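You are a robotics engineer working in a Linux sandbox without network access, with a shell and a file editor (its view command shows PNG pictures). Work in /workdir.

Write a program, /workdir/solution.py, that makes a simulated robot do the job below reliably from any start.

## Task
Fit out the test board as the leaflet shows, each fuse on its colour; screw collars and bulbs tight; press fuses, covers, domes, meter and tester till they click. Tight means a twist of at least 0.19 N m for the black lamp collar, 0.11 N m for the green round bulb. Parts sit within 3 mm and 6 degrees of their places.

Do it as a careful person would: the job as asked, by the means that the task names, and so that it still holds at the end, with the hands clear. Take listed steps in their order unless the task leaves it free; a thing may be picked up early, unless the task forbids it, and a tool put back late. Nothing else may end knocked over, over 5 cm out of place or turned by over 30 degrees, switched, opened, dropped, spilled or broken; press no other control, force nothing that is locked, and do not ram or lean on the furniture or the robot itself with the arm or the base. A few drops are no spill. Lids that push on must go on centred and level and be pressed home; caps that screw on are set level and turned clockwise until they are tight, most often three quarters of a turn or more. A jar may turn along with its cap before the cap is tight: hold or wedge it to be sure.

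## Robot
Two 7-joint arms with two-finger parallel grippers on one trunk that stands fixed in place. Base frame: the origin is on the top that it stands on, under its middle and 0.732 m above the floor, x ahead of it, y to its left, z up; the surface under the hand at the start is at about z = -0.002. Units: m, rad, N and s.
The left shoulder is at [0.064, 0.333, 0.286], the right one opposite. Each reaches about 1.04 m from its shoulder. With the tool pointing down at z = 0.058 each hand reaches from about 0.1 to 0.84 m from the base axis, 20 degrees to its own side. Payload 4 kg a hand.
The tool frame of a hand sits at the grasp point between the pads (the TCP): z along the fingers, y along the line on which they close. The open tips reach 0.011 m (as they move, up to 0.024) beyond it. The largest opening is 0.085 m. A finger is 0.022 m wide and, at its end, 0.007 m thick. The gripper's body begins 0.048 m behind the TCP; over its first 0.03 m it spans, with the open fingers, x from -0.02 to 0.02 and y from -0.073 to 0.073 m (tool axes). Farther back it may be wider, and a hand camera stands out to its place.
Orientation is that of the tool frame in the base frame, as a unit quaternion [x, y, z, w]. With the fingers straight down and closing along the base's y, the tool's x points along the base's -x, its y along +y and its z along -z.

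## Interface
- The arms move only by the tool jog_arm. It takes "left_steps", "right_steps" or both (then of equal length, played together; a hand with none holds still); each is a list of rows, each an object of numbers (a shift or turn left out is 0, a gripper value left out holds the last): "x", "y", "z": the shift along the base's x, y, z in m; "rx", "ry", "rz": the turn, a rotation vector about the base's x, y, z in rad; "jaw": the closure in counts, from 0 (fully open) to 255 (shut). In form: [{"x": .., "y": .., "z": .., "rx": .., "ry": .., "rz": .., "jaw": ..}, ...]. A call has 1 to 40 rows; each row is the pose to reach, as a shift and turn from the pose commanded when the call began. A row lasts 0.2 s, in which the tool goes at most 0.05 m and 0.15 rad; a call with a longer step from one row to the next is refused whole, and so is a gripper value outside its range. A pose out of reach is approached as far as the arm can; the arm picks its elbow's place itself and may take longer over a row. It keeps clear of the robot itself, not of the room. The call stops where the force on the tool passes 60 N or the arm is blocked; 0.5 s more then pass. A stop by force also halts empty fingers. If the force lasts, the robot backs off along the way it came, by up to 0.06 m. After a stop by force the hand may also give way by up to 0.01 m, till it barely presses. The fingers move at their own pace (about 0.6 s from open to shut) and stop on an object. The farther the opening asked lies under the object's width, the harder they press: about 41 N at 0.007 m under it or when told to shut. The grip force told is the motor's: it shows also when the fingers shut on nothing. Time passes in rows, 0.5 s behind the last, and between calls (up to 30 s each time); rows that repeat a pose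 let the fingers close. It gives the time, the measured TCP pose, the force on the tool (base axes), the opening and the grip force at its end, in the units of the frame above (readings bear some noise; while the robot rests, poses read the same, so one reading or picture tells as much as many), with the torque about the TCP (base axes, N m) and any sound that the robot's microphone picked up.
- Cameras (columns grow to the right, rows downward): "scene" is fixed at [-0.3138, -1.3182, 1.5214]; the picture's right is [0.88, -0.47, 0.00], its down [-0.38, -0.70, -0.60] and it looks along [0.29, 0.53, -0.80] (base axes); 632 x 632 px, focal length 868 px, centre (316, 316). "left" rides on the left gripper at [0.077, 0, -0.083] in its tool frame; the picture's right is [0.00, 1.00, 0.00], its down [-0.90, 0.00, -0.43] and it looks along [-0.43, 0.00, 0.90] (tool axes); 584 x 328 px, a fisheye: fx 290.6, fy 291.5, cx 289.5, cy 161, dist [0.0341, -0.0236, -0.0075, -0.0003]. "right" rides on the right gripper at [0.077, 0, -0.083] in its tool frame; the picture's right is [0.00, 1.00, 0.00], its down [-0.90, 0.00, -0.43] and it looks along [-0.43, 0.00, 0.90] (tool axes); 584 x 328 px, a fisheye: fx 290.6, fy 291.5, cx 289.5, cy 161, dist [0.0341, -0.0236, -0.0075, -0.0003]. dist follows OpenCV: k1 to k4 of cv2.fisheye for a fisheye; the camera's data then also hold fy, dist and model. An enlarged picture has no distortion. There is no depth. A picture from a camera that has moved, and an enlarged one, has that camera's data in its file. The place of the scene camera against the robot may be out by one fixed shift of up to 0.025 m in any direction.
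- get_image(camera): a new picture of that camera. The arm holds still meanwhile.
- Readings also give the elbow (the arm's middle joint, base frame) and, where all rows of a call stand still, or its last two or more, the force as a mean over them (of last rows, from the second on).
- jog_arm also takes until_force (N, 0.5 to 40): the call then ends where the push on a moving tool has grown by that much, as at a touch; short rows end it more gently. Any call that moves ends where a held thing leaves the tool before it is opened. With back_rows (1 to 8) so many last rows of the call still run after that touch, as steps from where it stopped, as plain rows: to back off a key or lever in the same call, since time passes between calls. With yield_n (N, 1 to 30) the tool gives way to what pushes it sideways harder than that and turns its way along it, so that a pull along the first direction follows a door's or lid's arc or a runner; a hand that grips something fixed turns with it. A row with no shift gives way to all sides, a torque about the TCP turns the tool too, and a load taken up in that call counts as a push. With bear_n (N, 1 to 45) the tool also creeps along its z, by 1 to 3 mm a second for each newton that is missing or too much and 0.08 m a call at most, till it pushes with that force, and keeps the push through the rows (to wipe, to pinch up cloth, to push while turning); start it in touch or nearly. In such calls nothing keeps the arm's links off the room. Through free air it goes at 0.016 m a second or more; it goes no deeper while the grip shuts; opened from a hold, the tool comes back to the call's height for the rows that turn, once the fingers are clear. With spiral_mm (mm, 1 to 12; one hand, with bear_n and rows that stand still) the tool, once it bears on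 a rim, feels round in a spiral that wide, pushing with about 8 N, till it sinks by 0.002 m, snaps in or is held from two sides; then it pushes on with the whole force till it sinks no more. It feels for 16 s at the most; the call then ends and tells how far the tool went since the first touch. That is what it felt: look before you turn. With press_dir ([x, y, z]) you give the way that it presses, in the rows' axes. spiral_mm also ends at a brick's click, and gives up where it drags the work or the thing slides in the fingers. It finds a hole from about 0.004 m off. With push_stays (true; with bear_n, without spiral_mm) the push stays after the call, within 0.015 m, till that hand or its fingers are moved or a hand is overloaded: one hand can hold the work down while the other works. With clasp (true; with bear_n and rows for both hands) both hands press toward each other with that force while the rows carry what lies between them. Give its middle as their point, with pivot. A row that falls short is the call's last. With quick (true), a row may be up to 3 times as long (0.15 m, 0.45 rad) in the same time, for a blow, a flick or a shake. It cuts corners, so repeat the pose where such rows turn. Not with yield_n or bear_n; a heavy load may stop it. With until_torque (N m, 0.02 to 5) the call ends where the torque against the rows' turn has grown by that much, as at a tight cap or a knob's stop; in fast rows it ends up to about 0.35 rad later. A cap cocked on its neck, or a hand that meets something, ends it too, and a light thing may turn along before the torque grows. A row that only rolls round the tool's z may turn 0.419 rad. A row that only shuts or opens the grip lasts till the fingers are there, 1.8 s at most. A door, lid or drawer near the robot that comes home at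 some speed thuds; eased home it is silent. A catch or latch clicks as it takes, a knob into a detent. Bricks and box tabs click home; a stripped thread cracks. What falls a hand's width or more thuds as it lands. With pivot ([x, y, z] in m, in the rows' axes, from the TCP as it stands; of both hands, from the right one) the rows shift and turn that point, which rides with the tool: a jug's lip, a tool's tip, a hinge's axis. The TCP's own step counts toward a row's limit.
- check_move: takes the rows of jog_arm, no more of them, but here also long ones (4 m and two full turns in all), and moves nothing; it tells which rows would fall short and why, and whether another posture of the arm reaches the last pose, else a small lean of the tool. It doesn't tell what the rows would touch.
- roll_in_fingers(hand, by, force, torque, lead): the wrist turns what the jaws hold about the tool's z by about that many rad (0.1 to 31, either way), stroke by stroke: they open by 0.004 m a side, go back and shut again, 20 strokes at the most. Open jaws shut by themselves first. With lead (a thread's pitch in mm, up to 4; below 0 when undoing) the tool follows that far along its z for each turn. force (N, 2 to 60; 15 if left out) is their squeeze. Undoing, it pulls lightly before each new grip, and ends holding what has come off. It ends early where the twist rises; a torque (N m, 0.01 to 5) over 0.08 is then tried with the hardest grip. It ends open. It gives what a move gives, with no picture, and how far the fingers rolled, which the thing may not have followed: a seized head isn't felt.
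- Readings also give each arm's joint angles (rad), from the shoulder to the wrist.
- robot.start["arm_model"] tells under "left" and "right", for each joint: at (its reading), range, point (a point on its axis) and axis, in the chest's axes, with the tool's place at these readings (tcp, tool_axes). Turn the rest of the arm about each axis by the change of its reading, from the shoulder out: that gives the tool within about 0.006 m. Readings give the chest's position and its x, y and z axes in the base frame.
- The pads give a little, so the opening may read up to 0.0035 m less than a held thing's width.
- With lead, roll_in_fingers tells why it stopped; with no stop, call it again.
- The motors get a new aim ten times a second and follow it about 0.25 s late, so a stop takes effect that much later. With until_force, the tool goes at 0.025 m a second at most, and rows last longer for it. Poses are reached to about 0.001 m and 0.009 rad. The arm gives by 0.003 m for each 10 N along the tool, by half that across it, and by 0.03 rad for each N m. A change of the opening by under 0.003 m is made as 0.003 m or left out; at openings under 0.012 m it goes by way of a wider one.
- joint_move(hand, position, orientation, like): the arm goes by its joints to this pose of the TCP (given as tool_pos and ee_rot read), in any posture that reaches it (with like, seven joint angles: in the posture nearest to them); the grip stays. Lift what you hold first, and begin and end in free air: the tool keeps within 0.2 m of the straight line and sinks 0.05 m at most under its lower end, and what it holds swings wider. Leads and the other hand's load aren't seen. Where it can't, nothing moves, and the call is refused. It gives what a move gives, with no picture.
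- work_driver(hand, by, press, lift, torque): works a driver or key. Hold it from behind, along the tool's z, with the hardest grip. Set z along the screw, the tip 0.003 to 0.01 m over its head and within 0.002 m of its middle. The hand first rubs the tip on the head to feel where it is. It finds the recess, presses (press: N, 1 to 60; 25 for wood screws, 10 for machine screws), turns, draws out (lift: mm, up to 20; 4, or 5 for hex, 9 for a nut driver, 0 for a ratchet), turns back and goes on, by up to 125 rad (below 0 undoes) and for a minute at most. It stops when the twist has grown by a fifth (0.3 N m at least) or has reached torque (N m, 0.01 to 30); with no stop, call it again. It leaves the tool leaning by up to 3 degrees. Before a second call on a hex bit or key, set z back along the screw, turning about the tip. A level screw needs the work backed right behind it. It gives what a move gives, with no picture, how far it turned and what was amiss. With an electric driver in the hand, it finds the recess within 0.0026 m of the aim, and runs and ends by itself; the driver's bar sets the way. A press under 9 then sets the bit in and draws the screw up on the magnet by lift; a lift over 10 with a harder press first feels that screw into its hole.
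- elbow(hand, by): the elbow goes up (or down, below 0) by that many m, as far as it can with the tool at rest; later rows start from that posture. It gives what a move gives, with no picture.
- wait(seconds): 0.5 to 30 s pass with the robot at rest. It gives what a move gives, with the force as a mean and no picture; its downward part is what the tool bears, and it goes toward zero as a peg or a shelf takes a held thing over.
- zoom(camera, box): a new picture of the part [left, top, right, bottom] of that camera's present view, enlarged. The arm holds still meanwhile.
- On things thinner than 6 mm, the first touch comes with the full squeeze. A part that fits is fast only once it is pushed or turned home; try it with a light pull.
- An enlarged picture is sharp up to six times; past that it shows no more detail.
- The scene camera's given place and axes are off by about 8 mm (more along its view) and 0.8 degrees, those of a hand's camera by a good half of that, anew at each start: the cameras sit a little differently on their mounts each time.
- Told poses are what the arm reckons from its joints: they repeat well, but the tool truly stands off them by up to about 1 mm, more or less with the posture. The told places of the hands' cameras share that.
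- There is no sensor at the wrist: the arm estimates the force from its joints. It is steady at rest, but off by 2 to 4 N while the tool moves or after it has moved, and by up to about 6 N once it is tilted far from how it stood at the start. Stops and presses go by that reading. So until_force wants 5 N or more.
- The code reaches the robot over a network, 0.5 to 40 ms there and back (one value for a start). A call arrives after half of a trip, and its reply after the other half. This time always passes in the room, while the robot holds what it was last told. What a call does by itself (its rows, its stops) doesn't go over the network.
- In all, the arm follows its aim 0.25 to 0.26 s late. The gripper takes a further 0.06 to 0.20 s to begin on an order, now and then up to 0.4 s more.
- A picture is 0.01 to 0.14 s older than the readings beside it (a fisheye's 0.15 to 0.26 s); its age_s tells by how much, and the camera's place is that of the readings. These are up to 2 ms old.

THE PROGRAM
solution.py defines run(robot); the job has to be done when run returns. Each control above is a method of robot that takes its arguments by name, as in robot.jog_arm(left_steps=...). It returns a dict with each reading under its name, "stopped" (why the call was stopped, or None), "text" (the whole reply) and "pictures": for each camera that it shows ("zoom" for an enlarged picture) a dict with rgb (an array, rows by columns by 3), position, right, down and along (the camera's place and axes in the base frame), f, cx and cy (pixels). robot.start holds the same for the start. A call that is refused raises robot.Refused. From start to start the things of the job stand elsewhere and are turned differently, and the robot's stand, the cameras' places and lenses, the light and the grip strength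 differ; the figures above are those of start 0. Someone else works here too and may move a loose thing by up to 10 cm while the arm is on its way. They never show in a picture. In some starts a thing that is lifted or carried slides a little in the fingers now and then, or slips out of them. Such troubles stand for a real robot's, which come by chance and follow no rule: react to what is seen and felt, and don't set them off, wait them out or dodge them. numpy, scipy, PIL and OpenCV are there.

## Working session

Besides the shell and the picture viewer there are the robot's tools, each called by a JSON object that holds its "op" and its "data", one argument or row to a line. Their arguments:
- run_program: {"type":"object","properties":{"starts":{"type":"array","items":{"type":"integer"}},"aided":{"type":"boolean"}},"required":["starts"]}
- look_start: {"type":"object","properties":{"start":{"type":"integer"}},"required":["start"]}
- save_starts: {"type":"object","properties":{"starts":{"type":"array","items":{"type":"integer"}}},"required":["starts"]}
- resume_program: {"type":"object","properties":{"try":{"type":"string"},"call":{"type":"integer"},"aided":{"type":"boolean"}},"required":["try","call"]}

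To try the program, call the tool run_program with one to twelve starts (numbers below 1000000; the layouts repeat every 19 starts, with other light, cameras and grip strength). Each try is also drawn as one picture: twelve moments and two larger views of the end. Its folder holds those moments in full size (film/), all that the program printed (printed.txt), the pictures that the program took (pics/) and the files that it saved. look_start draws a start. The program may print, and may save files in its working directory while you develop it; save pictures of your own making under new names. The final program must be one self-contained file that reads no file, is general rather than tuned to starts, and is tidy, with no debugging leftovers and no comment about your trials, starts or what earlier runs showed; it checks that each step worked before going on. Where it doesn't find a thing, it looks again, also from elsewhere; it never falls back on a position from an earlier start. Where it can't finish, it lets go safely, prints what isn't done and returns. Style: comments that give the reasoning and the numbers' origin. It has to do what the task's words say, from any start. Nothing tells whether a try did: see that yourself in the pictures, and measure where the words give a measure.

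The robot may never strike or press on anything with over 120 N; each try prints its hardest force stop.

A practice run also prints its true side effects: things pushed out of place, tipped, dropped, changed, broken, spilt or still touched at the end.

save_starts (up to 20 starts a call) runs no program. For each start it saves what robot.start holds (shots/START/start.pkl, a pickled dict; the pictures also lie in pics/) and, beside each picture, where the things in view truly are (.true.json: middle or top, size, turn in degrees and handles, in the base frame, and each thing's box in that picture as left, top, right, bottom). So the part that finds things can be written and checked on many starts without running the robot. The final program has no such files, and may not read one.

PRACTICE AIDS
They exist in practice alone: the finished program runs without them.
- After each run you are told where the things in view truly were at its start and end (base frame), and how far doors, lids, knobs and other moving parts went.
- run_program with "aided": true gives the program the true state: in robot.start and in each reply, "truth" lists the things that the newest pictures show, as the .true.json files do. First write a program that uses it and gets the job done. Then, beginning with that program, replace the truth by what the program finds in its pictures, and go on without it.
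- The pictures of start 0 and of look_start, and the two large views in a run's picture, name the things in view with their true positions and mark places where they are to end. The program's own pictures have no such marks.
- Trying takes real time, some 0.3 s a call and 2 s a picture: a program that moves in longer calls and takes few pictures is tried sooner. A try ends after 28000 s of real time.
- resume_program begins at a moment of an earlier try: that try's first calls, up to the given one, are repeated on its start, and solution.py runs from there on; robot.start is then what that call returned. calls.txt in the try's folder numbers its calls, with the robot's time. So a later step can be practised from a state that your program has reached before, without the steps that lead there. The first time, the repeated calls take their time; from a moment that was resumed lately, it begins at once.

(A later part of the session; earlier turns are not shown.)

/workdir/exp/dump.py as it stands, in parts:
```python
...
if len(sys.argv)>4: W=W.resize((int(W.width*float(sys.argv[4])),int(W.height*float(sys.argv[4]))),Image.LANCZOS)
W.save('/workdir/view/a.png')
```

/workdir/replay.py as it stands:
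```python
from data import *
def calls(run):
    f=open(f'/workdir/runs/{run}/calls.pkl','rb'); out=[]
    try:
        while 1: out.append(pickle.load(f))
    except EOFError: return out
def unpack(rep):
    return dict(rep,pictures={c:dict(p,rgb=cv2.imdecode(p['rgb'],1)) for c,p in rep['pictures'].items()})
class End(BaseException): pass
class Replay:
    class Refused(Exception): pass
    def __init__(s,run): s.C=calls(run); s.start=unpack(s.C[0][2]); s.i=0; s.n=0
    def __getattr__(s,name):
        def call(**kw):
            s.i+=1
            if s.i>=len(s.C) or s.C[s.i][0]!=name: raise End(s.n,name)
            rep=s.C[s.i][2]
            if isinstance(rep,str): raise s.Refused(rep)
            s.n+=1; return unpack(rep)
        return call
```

```bash
cd /workdir; python3 -c "
from PIL import Image
im=Image.open('runs/037_start228/film.png'); print(im.size)
"; ls runs/037_start228 runs/037_start228/film; ls runs/037_start228/pics | tail -8; grep -n "roll_in" runs/037_start228/calls.txt | cut -c1-400; tail -5 runs/037_start228/calls.txt | cut -c1-300
```

```text
(1280, 1000)
runs/037_start228:
calls.txt
film
film.png
pics
printed.txt
solution.py

runs/037_start228/film:
00_0s.png
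01_49s.png
02_94s.png
03_174s.png
04_265s.png
05_415s.png
06_589s.png
07_810s.png
08_1058s.png
09_1308s.png
10_1537s.png
11_1717s.png
726_zoom.json
726_zoom.png
733_zoom.json
733_zoom.png
735_zoom.json
735_zoom.png
743_zoom.json
743_zoom.png
507:507 1298.1 s roll_in_fingers
526:526 1385.2 s roll_in_fingers
649:649 1601.6 s roll_in_fingers
682:682 1706.8 s roll_in_fingers
683 1707.7 s jog_arm
684 1709.2 s jog_arm
685 1709.2 s zoom
686 1713.2 s joint_move
687 1716.9 s joint_move
```

View /workdir/runs/037_start228/film.png

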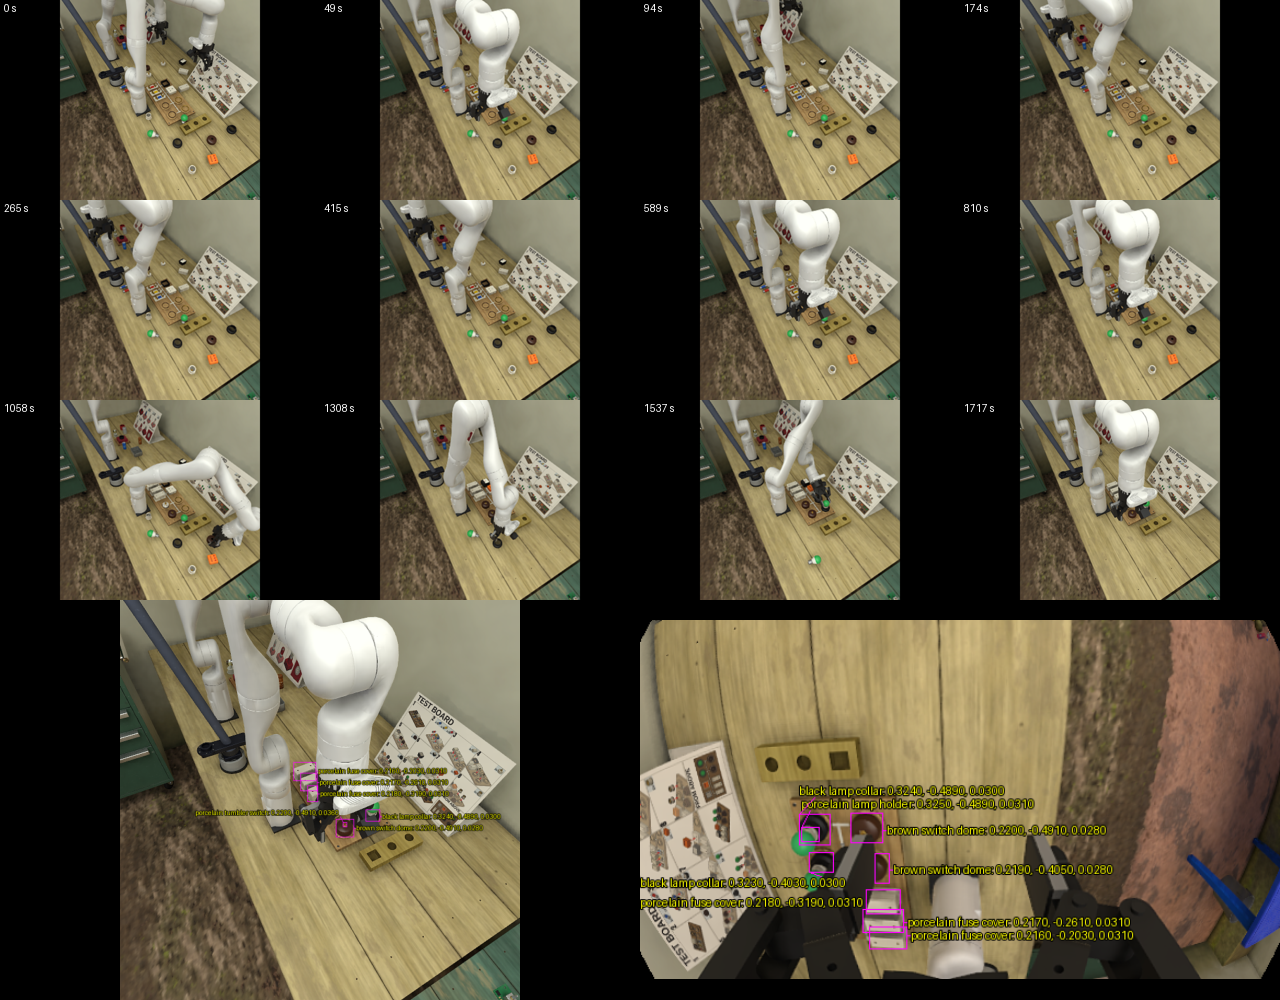

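```bash
cd /workdir && cat > /tmp/last.py <<'E'
import glob,sys,cv2,numpy as np
runs=sorted(glob.glob('/workdir/runs/'+sys.argv[1]))
tiles=[]
for r in runs:
    p=sorted(glob.glob(r+'/pics/*_zoom.png'),key=lambda s:int(s.split('/')[-1].split('_')[0]))[-1]
    im=cv2.imread(p); s=400/max(im.shape[:2]); im=cv2.resize(im,None,fx=s,fy=s,interpolation=cv2.INTER_AREA)
    t=np.zeros((400,400,3),np.uint8); t[:im.shape[0],:im.shape[1]]=im
    cv2.putText(t,r.split('_')[-1],(5,20),0,0.6,(0,255,255),2); tiles.append(t)
while len(tiles)%4: tiles.append(np.zeros_like(tiles[0]))
cv2.imwrite('/workdir/view/a.png',np.vstack([np.hstack(tiles[i:i+4]) for i in range(0,len(tiles),4)]))
tiles=[]
for r in runs:
    im=cv2.imread(r+'/film.png')[620:980,640:1280]
    cv2.putText(im,r.split('_')[-1],(5,20),0,0.6,(0,0,255),2); tiles.append(im)
while len(tiles)%3: tiles.append(np.zeros_like(tiles[0]))
cv2.imwrite('/workdir/view/b.png',np.vstack([np.hstack(tiles[i:i+3]) for i in range(0,len(tiles),3)]))
E
python3 /tmp/last.py '037*'
```

```text
(no output)
```

View /workdir/view/a.png

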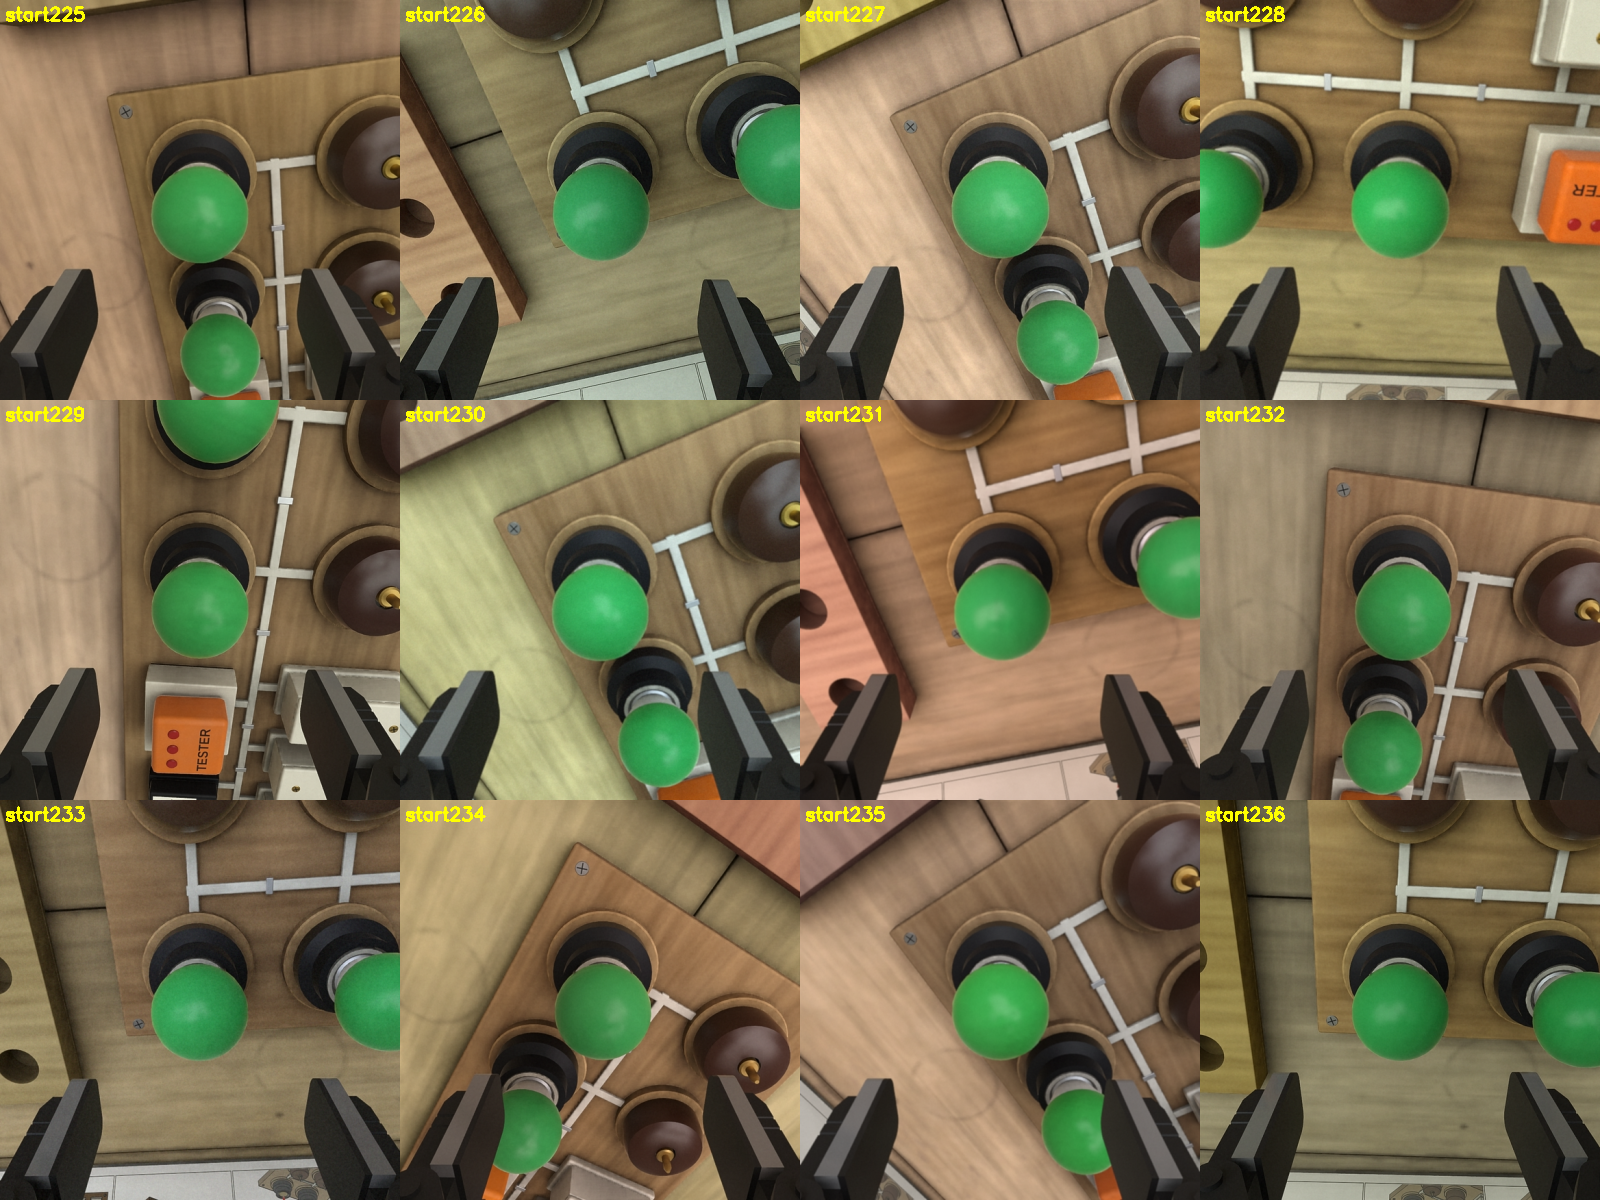

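View /workdir/view/b.png

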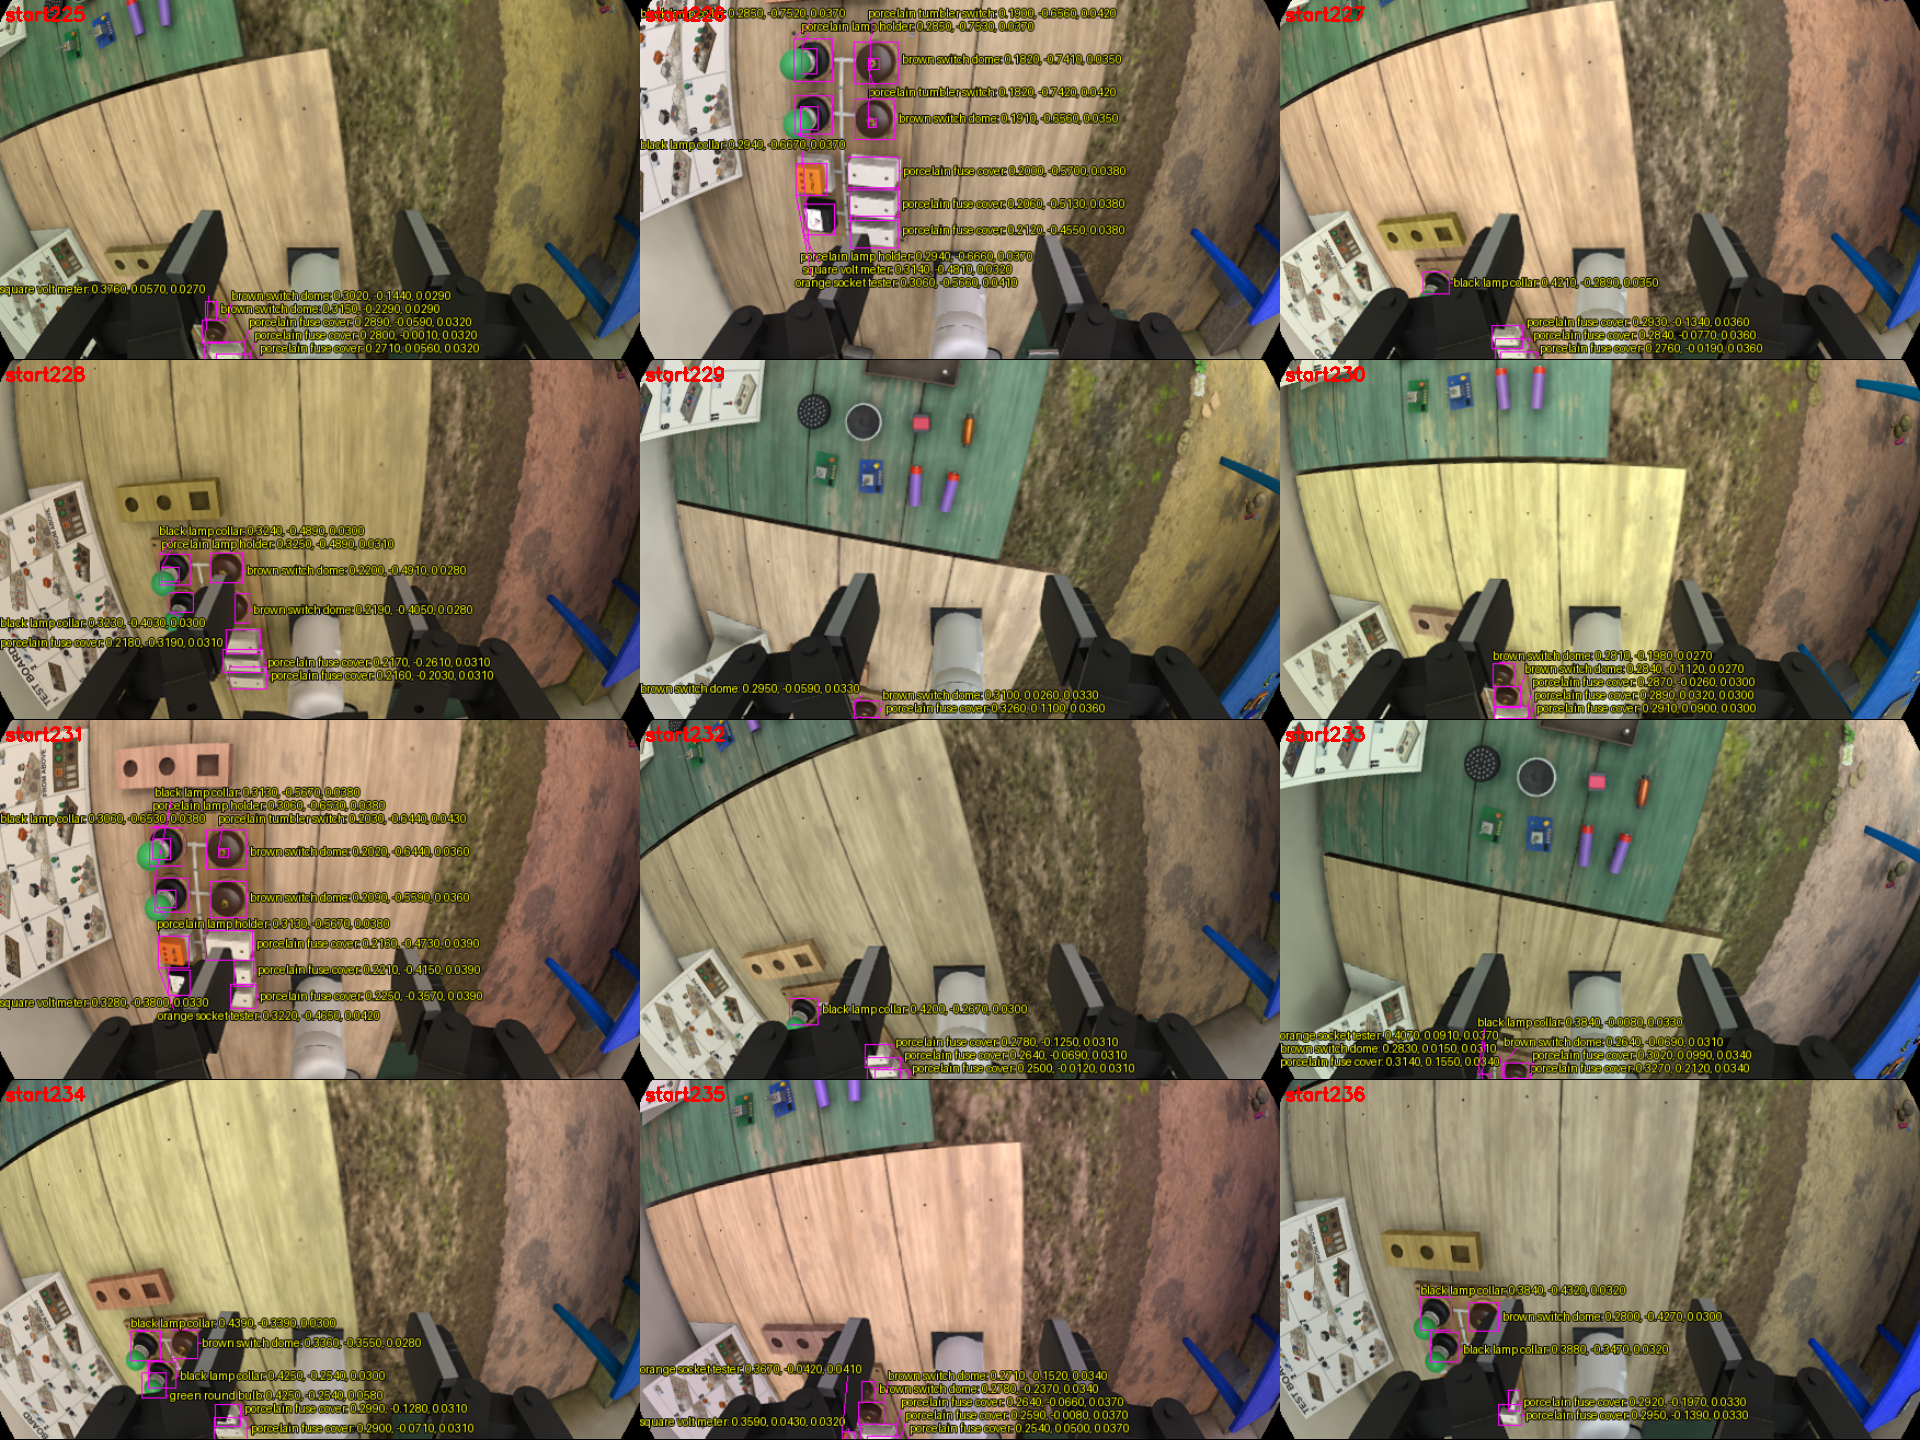

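```bash
cd /workdir && sed -n 1470,1904p solution.py
```

```text
        promise[np.linalg.norm(world.cells - target, axis=2) < 0.1] *= 0.5
        with suppress(Setback):
            arm = look_at(world, target, OVERVIEW, next(world.swivels))
            view, seen = observe(world, arm, target, 0.45)
            if len(world.lacking()) <= FEW and np.linalg.norm(target - world.board.middle) < 0.3:
                seen |= comb(world, arm, view)
            promise[seen] *= 0.1


# ----------------------------------------------------------------------------
# Picking parts up and laying them down
# ----------------------------------------------------------------------------

Plan = namedtuple("Plan", "cost take put")
SCREW_HEADS = np.vstack([lathe([(r, 16.3) for r in (1.5, 2.2, 2.8)], y=y, sides=12) for y in SCREW_Y]) * MM


def reaches(world, part, pose, holds=None):
    """Every arm and hold that gets at a part in this pose, the easiest first."""
    found = []
    for hold, arm in itertools.product(holds or part.kind.holds, world.arms):
        if reach := world.reach(arm, hold, part, pose):
            extra = hold.cost + 0.7 * arm.parked + part.tries[arm] + part.tries[hold[1:]]
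            found.append(reach._replace(cost=reach.cost + extra))
    return sorted(found, key=lambda reach: reach.cost)


def rough_reaches(world, part):
    """A few ways to get hold of a part that lies in a corner, well enough to lift it out."""
    found = []
    for skew in np.arange(0.05, 0.75, 0.02):
        if len(found) < 4:
            found += reaches(world, part, part.pose, part.kind.rough_holds(part.pose, skew))
    return sorted(found, key=lambda reach: reach.cost)


def as_held(part):
    """The hold that a hand has on a part now, in the form that reaches() gives."""
    return [Reach(0, part.arm, part.hold._replace(pose=inverse(part.in_hand)), part.pose, None)]


def plan_move(world, part, takes, goal, most=np.inf):
    """The easiest way to put a part at a goal after one of these takes; None if all cost more than most."""
    best = None
    for take in takes:
        if put := world.reach(take.arm, take.hold, part, goal, most - take.cost):
            best = Plan(take.cost + put.cost, take, put)
            most = best.cost - 0.2
    return best


def free_spots(world, part):
    """Roomy places on the bench in easy reach where the part has not been laid before, the best first."""
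    rated = []
    for spot in world.cells[25:-25:10, 20:-50:10].reshape(-1, 3):
        away = min(np.linalg.norm((spot - shoulder)[:2]) for shoulder in SHOULDER.values())
        room = world.room(spot[None] + 10 * MM * UP, 0.12, part)
        if room > part.shape.radius and all(np.linalg.norm(spot - old) > 0.07 for old in part.trail[-4:]):
            rated.append((abs(away - 0.42) + 0.15 * np.linalg.norm(spot - part.middle) - 4 * room, spot))
    spots = []
    for _, spot in sorted(rated, key=lambda item: item[0]):
        if all(np.linalg.norm(spot - other) > 0.15 for other in spots):
            spots.append(spot)
    return spots[:7]


def plan_regrip(world, part, takes, last_holds):
    """A move that lays a part on a free place, as upright as it can, where one of the last holds then suits.

    Where none does, the place is best where it can be taken from nearest its top, to turn it up further.
    """
    next_holds = last_holds + [Reach(8 + 20 * angle_between(hold.pose[:3, 2], -UP), arm, hold, None, None)
                               for hold in part.kind.holds for arm in world.arms]
    spots, best, lies = free_spots(world, part), None, list(part.kind.rests)
    if part.kind is DOME:  # it cannot lie on its side, but tips upright from 55 degrees; the camera needs the 15 mm
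        lies.insert(1, raised(laid(part.shape, turn(y=55 * DEG)), 15 * MM))
    if part.arm:  # failing all else, it is set down as the hand can lean it, and topples the rest of the way
        lies += [laid(part.shape, pointing(0, lean * DEG) @ part.in_hand) for lean in (55, -55, 30, -30, 0)]
    for lie in lies:
        for spot, yaw in itertools.product(spots, np.arange(0, 360, 30) * DEG):
            place, most = frame(spot) @ turn(z=yaw) @ lie, best.cost - 0.3 if best else np.inf
            first = plan_move(world, part, takes, place, most)
            if second := first and plan_move(world, part, next_holds, place, most - first.cost):
                best = first._replace(cost=first.cost + second.cost)
        if best:
            return best


def heed_screws(view, part):
    """Turn a switch's pose till its screws cover most brass. By edges alone, it can end a screw's radius off."""
    if part.kind is SWITCH:
        poses = [part.pose @ turn(z=degrees * DEG) for degrees in sorted(range(-90, 90), key=abs)]
        heads = np.array([carry(pose, SCREW_HEADS) for pose in poses])
        seen = view.without(part).sees(heads.reshape(-1, 3), part).reshape(heads.shape[:2])
        cold = sample(view.hues, view.project(heads))[..., 1]
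        part.pose = poses[np.argmin(np.sum((cold - np.median(cold)) * seen, 1))]


def grip(world, part, arm, hold):
    """From over a part, go down round it, looking twice on the way, as it may have been moved."""
    for height in (0.035, 0.0):
        view = world.view(arm, part.middle, 0.07).without(part)
        support = settle(view, part, 2 * MM, 6 * MM)
        if support < 0.5:
            world.lose(part)
            raise Setback(f"the {part.kind.name} is not where it was")
        heed_screws(view, part)
        tool = part.pose @ hold.pose
        if world.cramp(tool, hold, part, spare=0.0) == np.inf:
            raise Setback(f"there is no room round the {part.kind.name}")
        if np.linalg.norm((tool - arm.pose)[:2, 3]) > 2 * MM or angle_between(tool[:3, 1], arm.pose[:3, 1]) > 3 * DEG:
            arm.line(raised(tool, arm.pose[2, 3] - tool[2, 3]))
        arm.creep(raised(tool, height))
        if apart(arm.pose, raised(tool, height)) > 3 * MM:
            raise Setback(f"the fingers met something on the way down to the {part.kind.name}")
    arm.fingers(0.0)
    if not hold.width - 4.5 * MM < arm.opening < hold.opening - 7.5 * MM:  # the pads give by up to 3.5 mm
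        arm.fingers(hold.opening)
        raise Setback(f"the fingers did not close on the {part.kind.name}")
    part.arm, part.hold, part.in_hand = arm, hold, inverse(arm.pose) @ part.pose


def pick(world, part, take):
    arm, part.pose = take.arm, take.part_pose
    part.tries.update((arm, take.hold[1:]))
    arm.fingers(take.hold.opening)
    travel(world, arm, take.joints, raised(part.pose @ take.hold.pose, HOVER))
    observe(world, arm, part.middle, 0.16)
    if part not in world.parts:
        raise Setback(f"the {part.kind.name} has been moved")
    grip(world, part, arm, take.hold)
    part.tries.clear()
    arm.line(raised(arm.aim, HOVER))


def is_seen(view, part, support):
    """Whether enough of a part's edges were found.

    From above, two thirds of a bulb's edges are its globe's, which fits any way up.
    """
    from_above = angle_between(view.pose[:3, 3] - part.middle, part.pose[:3, 2]) < 55 * DEG
    return support > (0.75 if part.kind is BULB and from_above else 0.45)


def check_hold(view, part):
    """Measure how a part sits in the fingers, in which it may have slid or turned."""
    pinch = part.hold.pose @ shift(z=tip_reach(part.hold.width) - PINCH_DEPTH * MM)
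    part.pose, support = search(part.shape, [view.without(part)], part.pose, (0.003, 0.0004, 0.003, 0.01, 0.1, 0.01),
                                3 * MM, 0.78, pinch, tries=20)
    if not is_seen(view, part, support):
        raise Setback(f"the {part.kind.name} does not sit in the fingers as it should")
    heed_screws(view, part)
    part.in_hand = inverse(part.arm.pose) @ part.pose


def let_go(part):
    arm, part.arm = part.arm, None
    part.pose = arm.pose @ part.in_hand
    arm.fingers(part.hold.opening)
    arm.line(raised(arm.aim, HOVER))


def lay_down(world, part, put):
    """Set a held part on the bench, after a look that the place is still free."""
    arm = part.arm
    travel(world, arm, put.joints, raised(put.part_pose @ put.hold.pose, HOVER))
    view, _ = observe(world, arm, put.part_pose[:3, 3], 0.16)
    if world.room(carry(put.part_pose, part.shape.spot), 5 * MM, part) < 5 * MM:
        raise Setback("the free place has been taken")
    with suppress(Setback):
        check_hold(view, part)
    tool = put.part_pose @ inverse(part.in_hand)
    arm.line(raised(tool, 0.03))
    arm.creep(raised(tool, -1 * MM))
    let_go(part)
    part.trail.append(put.part_pose[:3, 3])
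    world.lose(part)  # it may topple or roll
    observe(world, arm, part.middle, 0.16)


# ----------------------------------------------------------------------------
# Fitting the parts to the board
# ----------------------------------------------------------------------------

THREAD = 4 * MM  # a collar or a bulb sinks by this much while it is screwed home
FITTINGS = Shape(board_solids()[1:], 2)  # without the slab, whose rounded edges seem to shift with the view


def seat_in_view(world, view, seat):
    """A seat's pose as this very view has it, which cancels what is left of the arm's and the camera's errors."""
    pose, support = search(FITTINGS, [view.without(world.board)], world.board.pose,
                           (0.002, 0.002, 0.001, 0.002, 0.002, 0.005), 2.5 * MM, 0.6, seat.pose, tries=8)
    if support < 0.4:
        raise Setback("the board does not look as it should")
    return pose @ seat.pose


def nearest_alike(part, pose):
    return max(part.kind.alike(pose), key=lambda alike: alike[:3, 1] @ part.pose[:3, 1])


def insert(world, part, seat, put):
    """Bring a held part over its seat, line it up by sight and lower it till it bears."""
    arm, felt = part.arm, np.zeros(3)
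    travel(world, arm, put.joints, raised(put.part_pose @ put.hold.pose, HOVER))
    for attempt in range(6):
        view = world.view(arm, put.part_pose[:3, 3], 0.1)
        check_hold(view, part)
        tool = frame(felt) @ nearest_alike(part, seat_in_view(world, view, seat)) @ inverse(part.in_hand)
        if world.cramp(tool, part.hold, part, spare=0.0) == np.inf:
            raise Setback(f"the {part.kind.name} has slid too far in the fingers")
        if attempt:
            arm.creep(raised(tool, -2 * MM))
            off = (arm.pose - tool)[:3, 3]
            if off[2] < seat.inside:
                return
            felt[:2] += off[:2]  # a bevel on which it has stopped has pushed it toward the opening
        arm.line(raised(tool, seat.entry + 5 * MM))
    raise Setback(f"the {part.kind.name} does not go in")


def press(arm, forces):
    """Push down, harder each time, till something clicks."""
    for force in forces:
        if not arm.clicked:
            arm.bear_down(force)
    arm.bear_down(6)  # eases the arm's spring before the next move


def press_on_top(arm, part):
    """From over a part, press it with the finger tips, which cannot slide past it as a grip does."""
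    gap = 16 * MM if part.kind is DOME else 0.0  # astride the switch's toggle
    top = carry(part.pose, part.shape.high[2] * UP)
    tool = frame(top, arm.aim[:3, :3]) @ shift(z=3 * MM - tip_reach(gap))
    arm.fingers(gap)
    arm.line(raised(tool, 25 * MM))
    arm.creep(tool)
    press(arm, (30, 40, 52))  # push fits take up to 45 N, and the reading may be 6 N off
    arm.line(raised(arm.aim, HOVER))


def get_over(world, seat):
    """Bring open fingers straight down round the part that stands on a seat, and return their arm."""
    part, upright = seat.part, seat.kind.holds[0]
    takes = [world.reach(arm, upright, part, part.pose) for arm in world.arms]
    if not any(takes):
        raise Setback(f"no hand gets straight over the {part.kind.name}")
    take = min(filter(None, takes), key=lambda take: take.cost + take.arm.parked)
    arm, part.pose = take.arm, take.part_pose
    travel(world, arm, take.joints, raised(part.pose @ upright.pose, HOVER))
    arm.fingers(upright.opening)
    for height in (0.03, THREAD):
        view = world.view(arm, part.middle, 0.1)
        arm.creep(raised(nearest_alike(part, seat_in_view(world, view, seat)) @ upright.pose, height))
    return arm


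def catch_thread(arm):
    """A thread takes a part only at its start, past which a crooked one sinks: lift it till it holds, or set it anew."""
    arm.fingers(0.0)
    home = raised(arm.aim, -THREAD)
    if not arm.creep(raised(home, 4 * THREAD)):
        arm.creep(home)


def screw(world, seat):
    """Screw down the part on a seat, with an upright hand. Returns whether it took the seat's twist."""
    part = seat.part
    if part.arm and angle_between(part.arm.pose[:3, 2], -UP) > 2 * DEG:
        let_go(part)
    if not part.arm:
        part.pose = raised(world.board.pose @ seat.pose, THREAD)
        seat.arm = get_over(world, seat)
        catch_thread(seat.arm)
    arm, part.arm = seat.arm, None
    tight = arm.roll(seat.twist)
    arm.fingers(max(arm.opening, part.kind.holds[0].opening))
    arm.line(raised(arm.aim, HOVER))
    return tight


def sits_well(world, seat, slack):
    """Whether a look finds the part within the task's 3 mm and 6 degrees of its place, with some slack in height."""
    part = seat.part
    view = world.view(seat.arm, part.middle, 0.1)
    place = raised(nearest_alike(part, seat_in_view(world, view, seat)), slack)
    beneath = [other for other in world.parts if apart(other.pose, place) < 0.02]
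    part.pose, support = search(part.shape, [view.without(part, *beneath)], place,
                                (0.002, 0.002, 0.001 + slack, 0.03, 0.03, 0.1), 3 * MM, 0.8, tries=10)
    heed_screws(view, part)
    off = step_between(place, part.pose)
    turned = off[3:5] if part.kind.turns == ROUND else off[3:]
    return (is_seen(view, part, support) and np.linalg.norm(off[:3]) < 3 * MM + slack
            and np.linalg.norm(turned) < 5 * DEG)


def make_way(world, seats, takes):
    """A move that clears away a part that is held, or lies by one of these seats or by a part for them."""
    places = [world.board.pose @ seat.pose for seat in seats] + [part.pose for part in takes]
    crowd = [part for part in world.loose() if any(apart(part.pose, place) < 0.08 for place in places)]
    for part in [part for part in takes if part.arm] or [part for part in crowd if part not in takes]:
        if plan := plan_regrip(world, part, takes.get(part) or reaches(world, part, part.pose), []):
            return part, plan, None
    for part in crowd:  # they may have been misjudged
        world.lose(part)
    raise Setback(f"no {seats[0].kind.name} can be got at")


def choose(world, seats):
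    """The next move toward filling one of these seats: the part, the plan, and the seat (None for a regrip)."""
    held, goals = world.load(*world.arms), {seat: world.board.pose @ seat.pose for seat in seats}
    takes = {held: as_held(held)} if held else {
        part: reaches(world, part, part.pose) for part in world.loose() if any(s.kind is part.kind for s in seats)}
    pairs = [(part, seat) for part in takes for seat in seats if seat.kind is part.kind and all(
        other is part or other.distance(carry(goals[seat], part.shape.spot), MM) >= MM for other in world.loose())]
    best, most = None, np.inf
    for part, seat in pairs:
        # A part is offered to a seat that has refused it only after the others, and with a fresh grip.
        penalty = np.inf if held and part.offers[seat] else 5 * part.offers[seat]
        if part.kind in (SWITCH, METER) and part.pose[2, 2] < 0.7:  # only its top shows which way round it goes
            continue
        if plan := penalty < most and plan_move(world, part, takes[part], goals[seat], most - penalty):
            best, most = (part, plan, seat), plan.cost + penalty - 0.2
    for part, seat in sorted(pairs, key=lambda pair: (not takes[pair[0]], pair[0].offers[pair[1]])):
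        last_holds = not best and reaches(world, part, goals[seat])[:30]
        if plan := last_holds and plan_regrip(world, part, takes[part] or rough_reaches(world, part), last_holds):
            best = part, plan, None
    return best or make_way(world, seats, takes)


def bring(world, seats):
    """Make the next move toward filling one of these seats. Returns the seat if it now has its part."""
    part, (_, take, put), seat = choose(world, seats)
    arm = take.arm
    if not part.arm:
        pick(world, part, take)
    if seat is None:
        return lay_down(world, part, put)
    arm.clicked = False
    part.offers[seat] += 1
    insert(world, part, seat, put)
    if seat.clicks:
        press(arm, (22, 32))  # the grip holds no more
    # Covers look alike, but each suits only one fuse.
    if part.kind is COVER and not arm.clicked and any(not part.offers[other] for other in seats):
        raise Setback("this cover belongs on another fuse")
    seat.part, seat.arm, part.fitted = part, arm, True
    return seat


def finish(world, seat):
    """Make a part fast, let go of it and check it. One that is not in its place counts as loose again."""
    part, tight = seat.part, seat.twist and screw(world, seat)
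    if part.arm:
        let_go(part)
        if seat.clicks and not seat.arm.clicked:
            press_on_top(seat.arm, part)
    slack = THREAD if seat.twist and not tight else 0.0
    if not (seat.arm.clicked if seat.clicks else sits_well(world, seat, slack)):
        if not tight:
            seat.part, part.fitted, part.askew = None, False, True
        if not tight and part.kind in (METER, TESTER, BULB):  # only a fresh search tells which way it points
            world.lose(part)
        raise Setback(f"the {part.kind.name} does not sit as it should")
    if slack:
        raise Setback(f"the {part.kind.name} is not tight yet")
    part.pose, seat.done = nearest_alike(part, world.board.pose @ seat.pose), True


def regroup(world):
    """Strike off a part that has left the fingers, and bring up a hand that a setback has left low."""
    for arm in world.arms:
        if part := world.load(arm):
            arm.fingers(0.0)
            if arm.opening < part.hold.width - 6 * MM:
                part.pose = arm.pose @ part.in_hand
                world.lose(part)
        if arm.pose[2, 3] < world.bench + 0.13 and world.way_room(arm, arm.joints, arm.joints) < 8 * MM:
            arm.line(raised(arm.aim, HOVER))


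def fit_out(world, step):
    """Fill the seats of one of the leaflet's steps."""
    for _ in range(8 + 8 * len(step)):
        seats = [seat for seat in step if not seat.done]
        kinds = {seat.kind for seat in seats}
        try:
            regroup(world)
            if not world.load(*world.arms):
                hunt(world, kinds, 2 * SURVEY)
            seat = next((seat for seat in seats if seat.part), None)
            if not seat and not any(part.kind in kinds and not part.fitted for part in world.parts):
                break
            if seat := seat or bring(world, seats):
                finish(world, seat)
        except (Setback, world.arms[0].robot.Refused) as setback:
            print(f"Trying again: {setback}")
        if all(seat.done for seat in step):
            # What still seems to be a part of this step was mistaken for one.
            world.parts = [part for part in world.parts if part.fitted or part.kind in world.unfitted()]
            return
    raise Setback(f"a {seats[0].kind.name} could not be found or fitted")


def withdraw(world):
    """Lay down what is still held, and park both hands."""
    for _ in range(3):
        with suppress(Setback, world.arms[0].robot.Refused):
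            regroup(world)
            part = world.load(*world.arms)
            if plan := part and plan_regrip(world, part, as_held(part), []):
                lay_down(world, part, plan.put)
            for arm in world.arms:
                park(world, arm)
            return


def run(robot):
    world = World(robot)
    try:
        for arm in world.arms:
            draw_in(arm)
        find_board(world)
        for arm in world.arms:
            calibrate(world, arm)
        world.steps = leaflet_steps(read_colours(world))
        find_fixtures(world)
        hunt(world, KINDS, SURVEY)
        for step in world.steps:
            fit_out(world, step)
    except (Setback, robot.Refused) as setback:
        print(f"Giving up: {setback}")
    withdraw(world)
    undone = [seat.kind.name for step in world.steps for seat in step if not seat.done]
    print(f"Not done: {', '.join(undone)}" if undone else "The board is fitted out.")
```

```bash
cd /workdir && cat pics.py | head -40; sed -n 526,687p runs/037_start228/calls.txt | awk '{printf "%s:%s ", $1, substr($4,1,4)} END {print ""}'; echo; grep -n roll runs/037_start229/calls.txt;  sed -n 400,539p runs/037_start229/calls.txt | awk '{printf "%s:%s ", $1, substr($4,1,4)} END {print ""}'; ls runs/037_start228/pics | grep png | tail -60 | tr '\n' ' '; echo;  ls runs/037_start229/pics | grep png | tail -50 | tr '\n' ' '
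```

```text
"""pics.py RUN ncols 'call numbers' [scale] -> view/a.png"""
from replay import *
C=[c for c in calls(sys.argv[1]) if not isinstance(c[2],str)]; ims=[]
for i in [i for i in eval(sys.argv[3]) if C[i][0]=='zoom']:
    im=unpack(C[i][2])['pictures']['zoom']['rgb'].copy(); cv2.putText(im,str(i),(3,18),0,.7,(255,0,255),2); ims.append(im)
show(ims,int(sys.argv[2]),k=float(sys.argv[4]) if len(sys.argv)>4 else 1)
526:roll 527:jog_ 528:jog_ 529:zoom 530:jog_ 531:join 532:zoom 533:zoom 534:zoom 535:jog_ 536:jog_ 537:zoom 538:jog_ 539:jog_ 540:jog_ 541:join 542:zoom 543:jog_ 544:zoom 545:jog_ 546:jog_ 547:zoom 548:jog_ 549:jog_ 550:zoom 551:jog_ 552:jog_ 553:zoom 554:jog_ 555:jog_ 556:zoom 557:jog_ 558:jog_ 559:jog_ 560:jog_ 561:join 562:zoom 563:jog_ 564:zoom 565:jog_ 566:jog_ 567:zoom 568:jog_ 569:jog_ 570:zoom 571:jog_ 572:jog_ 573:zoom 574:jog_ 575:jog_ 576:zoom 577:jog_ 578:jog_ 579:jog_ 580:jog_ 581:join 582:zoom 583:zoom 584:zoom 585:jog_ 586:jog_ 587:jog_ 588:jog_ 589:zoom 590:zoom 591:zoom 592:zoom 593:jog_ 594:join 595:zoom 596:zoom 597:jog_ 598:zoom 599:jog_ 600:jog_ 601:jog_ 602:join 603:join 604:join 605:join 606:join 607:join 608:zoom 609:jog_ 610:zoom 611:jog_ 612:jog_ 613:zoom 614:jog_ 615:jog_ 616:zoom 617:jog_ 618:jog_ 619:zoom 620:jog_ 621:jog_ 622:zoom 623:jog_ 624:jog_ 625:jog_ 626:jog_ 627:join 628:join 629:join 630:join 631:join 632:join 633:zoom 634:jog_ 635:zoom 636:jog_ 637:jog_ 638:jog_ 639:join 640:join 641:join 642:jog_ 643:zoom 644:jog_ 645:zoom 646:jog_ 647:jog_ 648:jog_ 649:roll 650:jog_ 651:jog_ 652:zoom 653:jog_ 654:join 655:zoom 656:zoom 657:jog_ 658:zoom 659:jog_ 660:jog_ 661:jog_ 662:jog_ 663:join 664:join 665:join 666:join 667:zoom 668:jog_ 669:zoom 670:jog_ 671:jog_ 672:jog_ 673:join 674:join 675:jog_ 676:zoom 677:jog_ 678:zoom 679:jog_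 680:jog_ 681:jog_ 682:roll 683:jog_ 684:jog_ 685:zoom 686:join 687:join 

379:379 759.0 s roll_in_fingers
397:397 842.5 s roll_in_fingers
495:495 1042.4 s roll_in_fingers
532:532 1151.0 s roll_in_fingers
400:zoom 401:jog_ 402:join 403:zoom 404:zoom 405:jog_ 406:zoom 407:jog_ 408:jog_ 409:jog_ 410:join 411:join 412:join 413:zoom 414:jog_ 415:zoom 416:jog_ 417:jog_ 418:zoom 419:jog_ 420:jog_ 421:zoom 422:jog_ 423:jog_ 424:zoom 425:jog_ 426:jog_ 427:zoom 428:jog_ 429:jog_ 430:jog_ 431:jog_ 432:join 433:zoom 434:jog_ 435:zoom 436:jog_ 437:jog_ 438:zoom 439:jog_ 440:jog_ 441:zoom 442:jog_ 443:jog_ 444:zoom 445:jog_ 446:jog_ 447:zoom 448:jog_ 449:jog_ 450:jog_ 451:jog_ 452:join 453:join 454:join 455:join 456:zoom 457:jog_ 458:jog_ 459:jog_ 460:jog_ 461:zoom 462:zoom 463:jog_ 464:join 465:join 466:join 467:join 468:join 469:join 470:join 471:zoom 472:zoom 473:jog_ 474:zoom 475:jog_ 476:jog_ 477:jog_ 478:join 479:join 480:zoom 481:jog_ 482:zoom 483:jog_ 484:jog_ 485:jog_ 486:join 487:join 488:jog_ 489:zoom 490:jog_ 491:zoom 492:jog_ 493:jog_ 494:jog_ 495:roll 496:jog_ 497:jog_ 498:zoom 499:jog_ 500:join 501:join 502:join 503:join 504:join 505:zoom 506:zoom 507:jog_ 508:zoom 509:jog_ 510:jog_ 511:jog_ 512:join 513:join 514:join 515:join 516:join 517:zoom 518:jog_ 519:zoom 520:jog_ 521:jog_ 522:jog_ 523:join 524:join 525:jog_ 526:zoom 527:jog_ 528:zoom 529:jog_ 530:jog_ 531:jog_ 532:roll 533:jog_ 534:jog_ 535:zoom 536:join 537:join 
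537_zoom.png 539_zoom.png 543_zoom.png 546_zoom.png 547_zoom.png 549_zoom.png 554_zoom.png 556_zoom.png 562_zoom.png 566_zoom.png 567_zoom.png 569_zoom.png 575_zoom.png 577_zoom.png 583_zoom.png 586_zoom.png 587_zoom.png 588_zoom.png 591_zoom.png 596_zoom.png 598_zoom.png 601_zoom.png 604_zoom.png 607_zoom.png 610_zoom.png 616_zoom.png 618_zoom.png 621_zoom.png 624_zoom.png 627_zoom.png 630_zoom.png 636_zoom.png 637_zoom.png 638_zoom.png 644_zoom.png 645_zoom.png 646_zoom.png 647_zoom.png 650_zoom.png 651_zoom.png 653_zoom.png 663_zoom.png 665_zoom.png 668_zoom.png 671_zoom.png 674_zoom.png 677_zoom.png 688_zoom.png 690_zoom.png 699_zoom.png 701_zoom.png 708_zoom.png 711_zoom.png 712_zoom.png 714_zoom.png 724_zoom.png 726_zoom.png 733_zoom.png 735_zoom.png 743_zoom.png 
400_zoom.png 402_zoom.png 406_zoom.png 409_zoom.png 410_zoom.png 413_zoom.png 418_zoom.png 420_zoom.png 424_zoom.png 430_zoom.png 433_zoom.png 434_zoom.png 436_zoom.png 441_zoom.png 443_zoom.png 449_zoom.png 452_zoom.png 453_zoom.png 455_zoom.png 462_zoom.png 464_zoom.png 467_zoom.png 470_zoom.png 473_zoom.png 477_zoom.png 483_zoom.png 485_zoom.png 488_zoom.png 491_zoom.png 494_zoom.png 497_zoom.png 507_zoom.png 512_zoom.png 513_zoom.png 523_zoom.png 524_zoom.png 526_zoom.png 532_zoom.png 534_zoom.png 541_zoom.png 543_zoom.png 552_zoom.png 559_zoom.png 560_zoom.png 562_zoom.png 572_zoom.png 574_zoom.png 582_zoom.png 584_zoom.png 591_zoom.png 
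```

```bash
cd /workdir && cat > /tmp/rng.py <<'E'
import glob,sys,cv2,numpy as np
r,a,b,out=sys.argv[1],int(sys.argv[2]),int(sys.argv[3]),sys.argv[4]
S=int(sys.argv[5]) if len(sys.argv)>5 else 240; N=1920//S
num=lambda s:int(s.split('/')[-1].split('_')[0])
tiles=[]
for p in sorted(glob.glob(f'/workdir/runs/{r}/pics/*_zoom.png'),key=num):
    if a<=num(p)<=b:
        im=cv2.imread(p); s=S/max(im.shape[:2]); im=cv2.resize(im,None,fx=s,fy=s,interpolation=cv2.INTER_AREA)
        t=np.zeros((S,S,3),np.uint8); t[:im.shape[0],:im.shape[1]]=im[:S,:S]
        cv2.putText(t,str(num(p)),(5,20),0,0.6,(0,255,255),2); tiles.append(t)
while len(tiles)%N: tiles.append(np.zeros_like(tiles[0]))
cv2.imwrite(f'/workdir/view/{out}.png',np.vstack([np.hstack(tiles[i:i+N]) for i in range(0,len(tiles),N)]))
E
python3 /tmp/rng.py 037_start228 586 708 a; python3 /tmp/rng.py 037_start229 452 552 b
```

```text
(no output)
```

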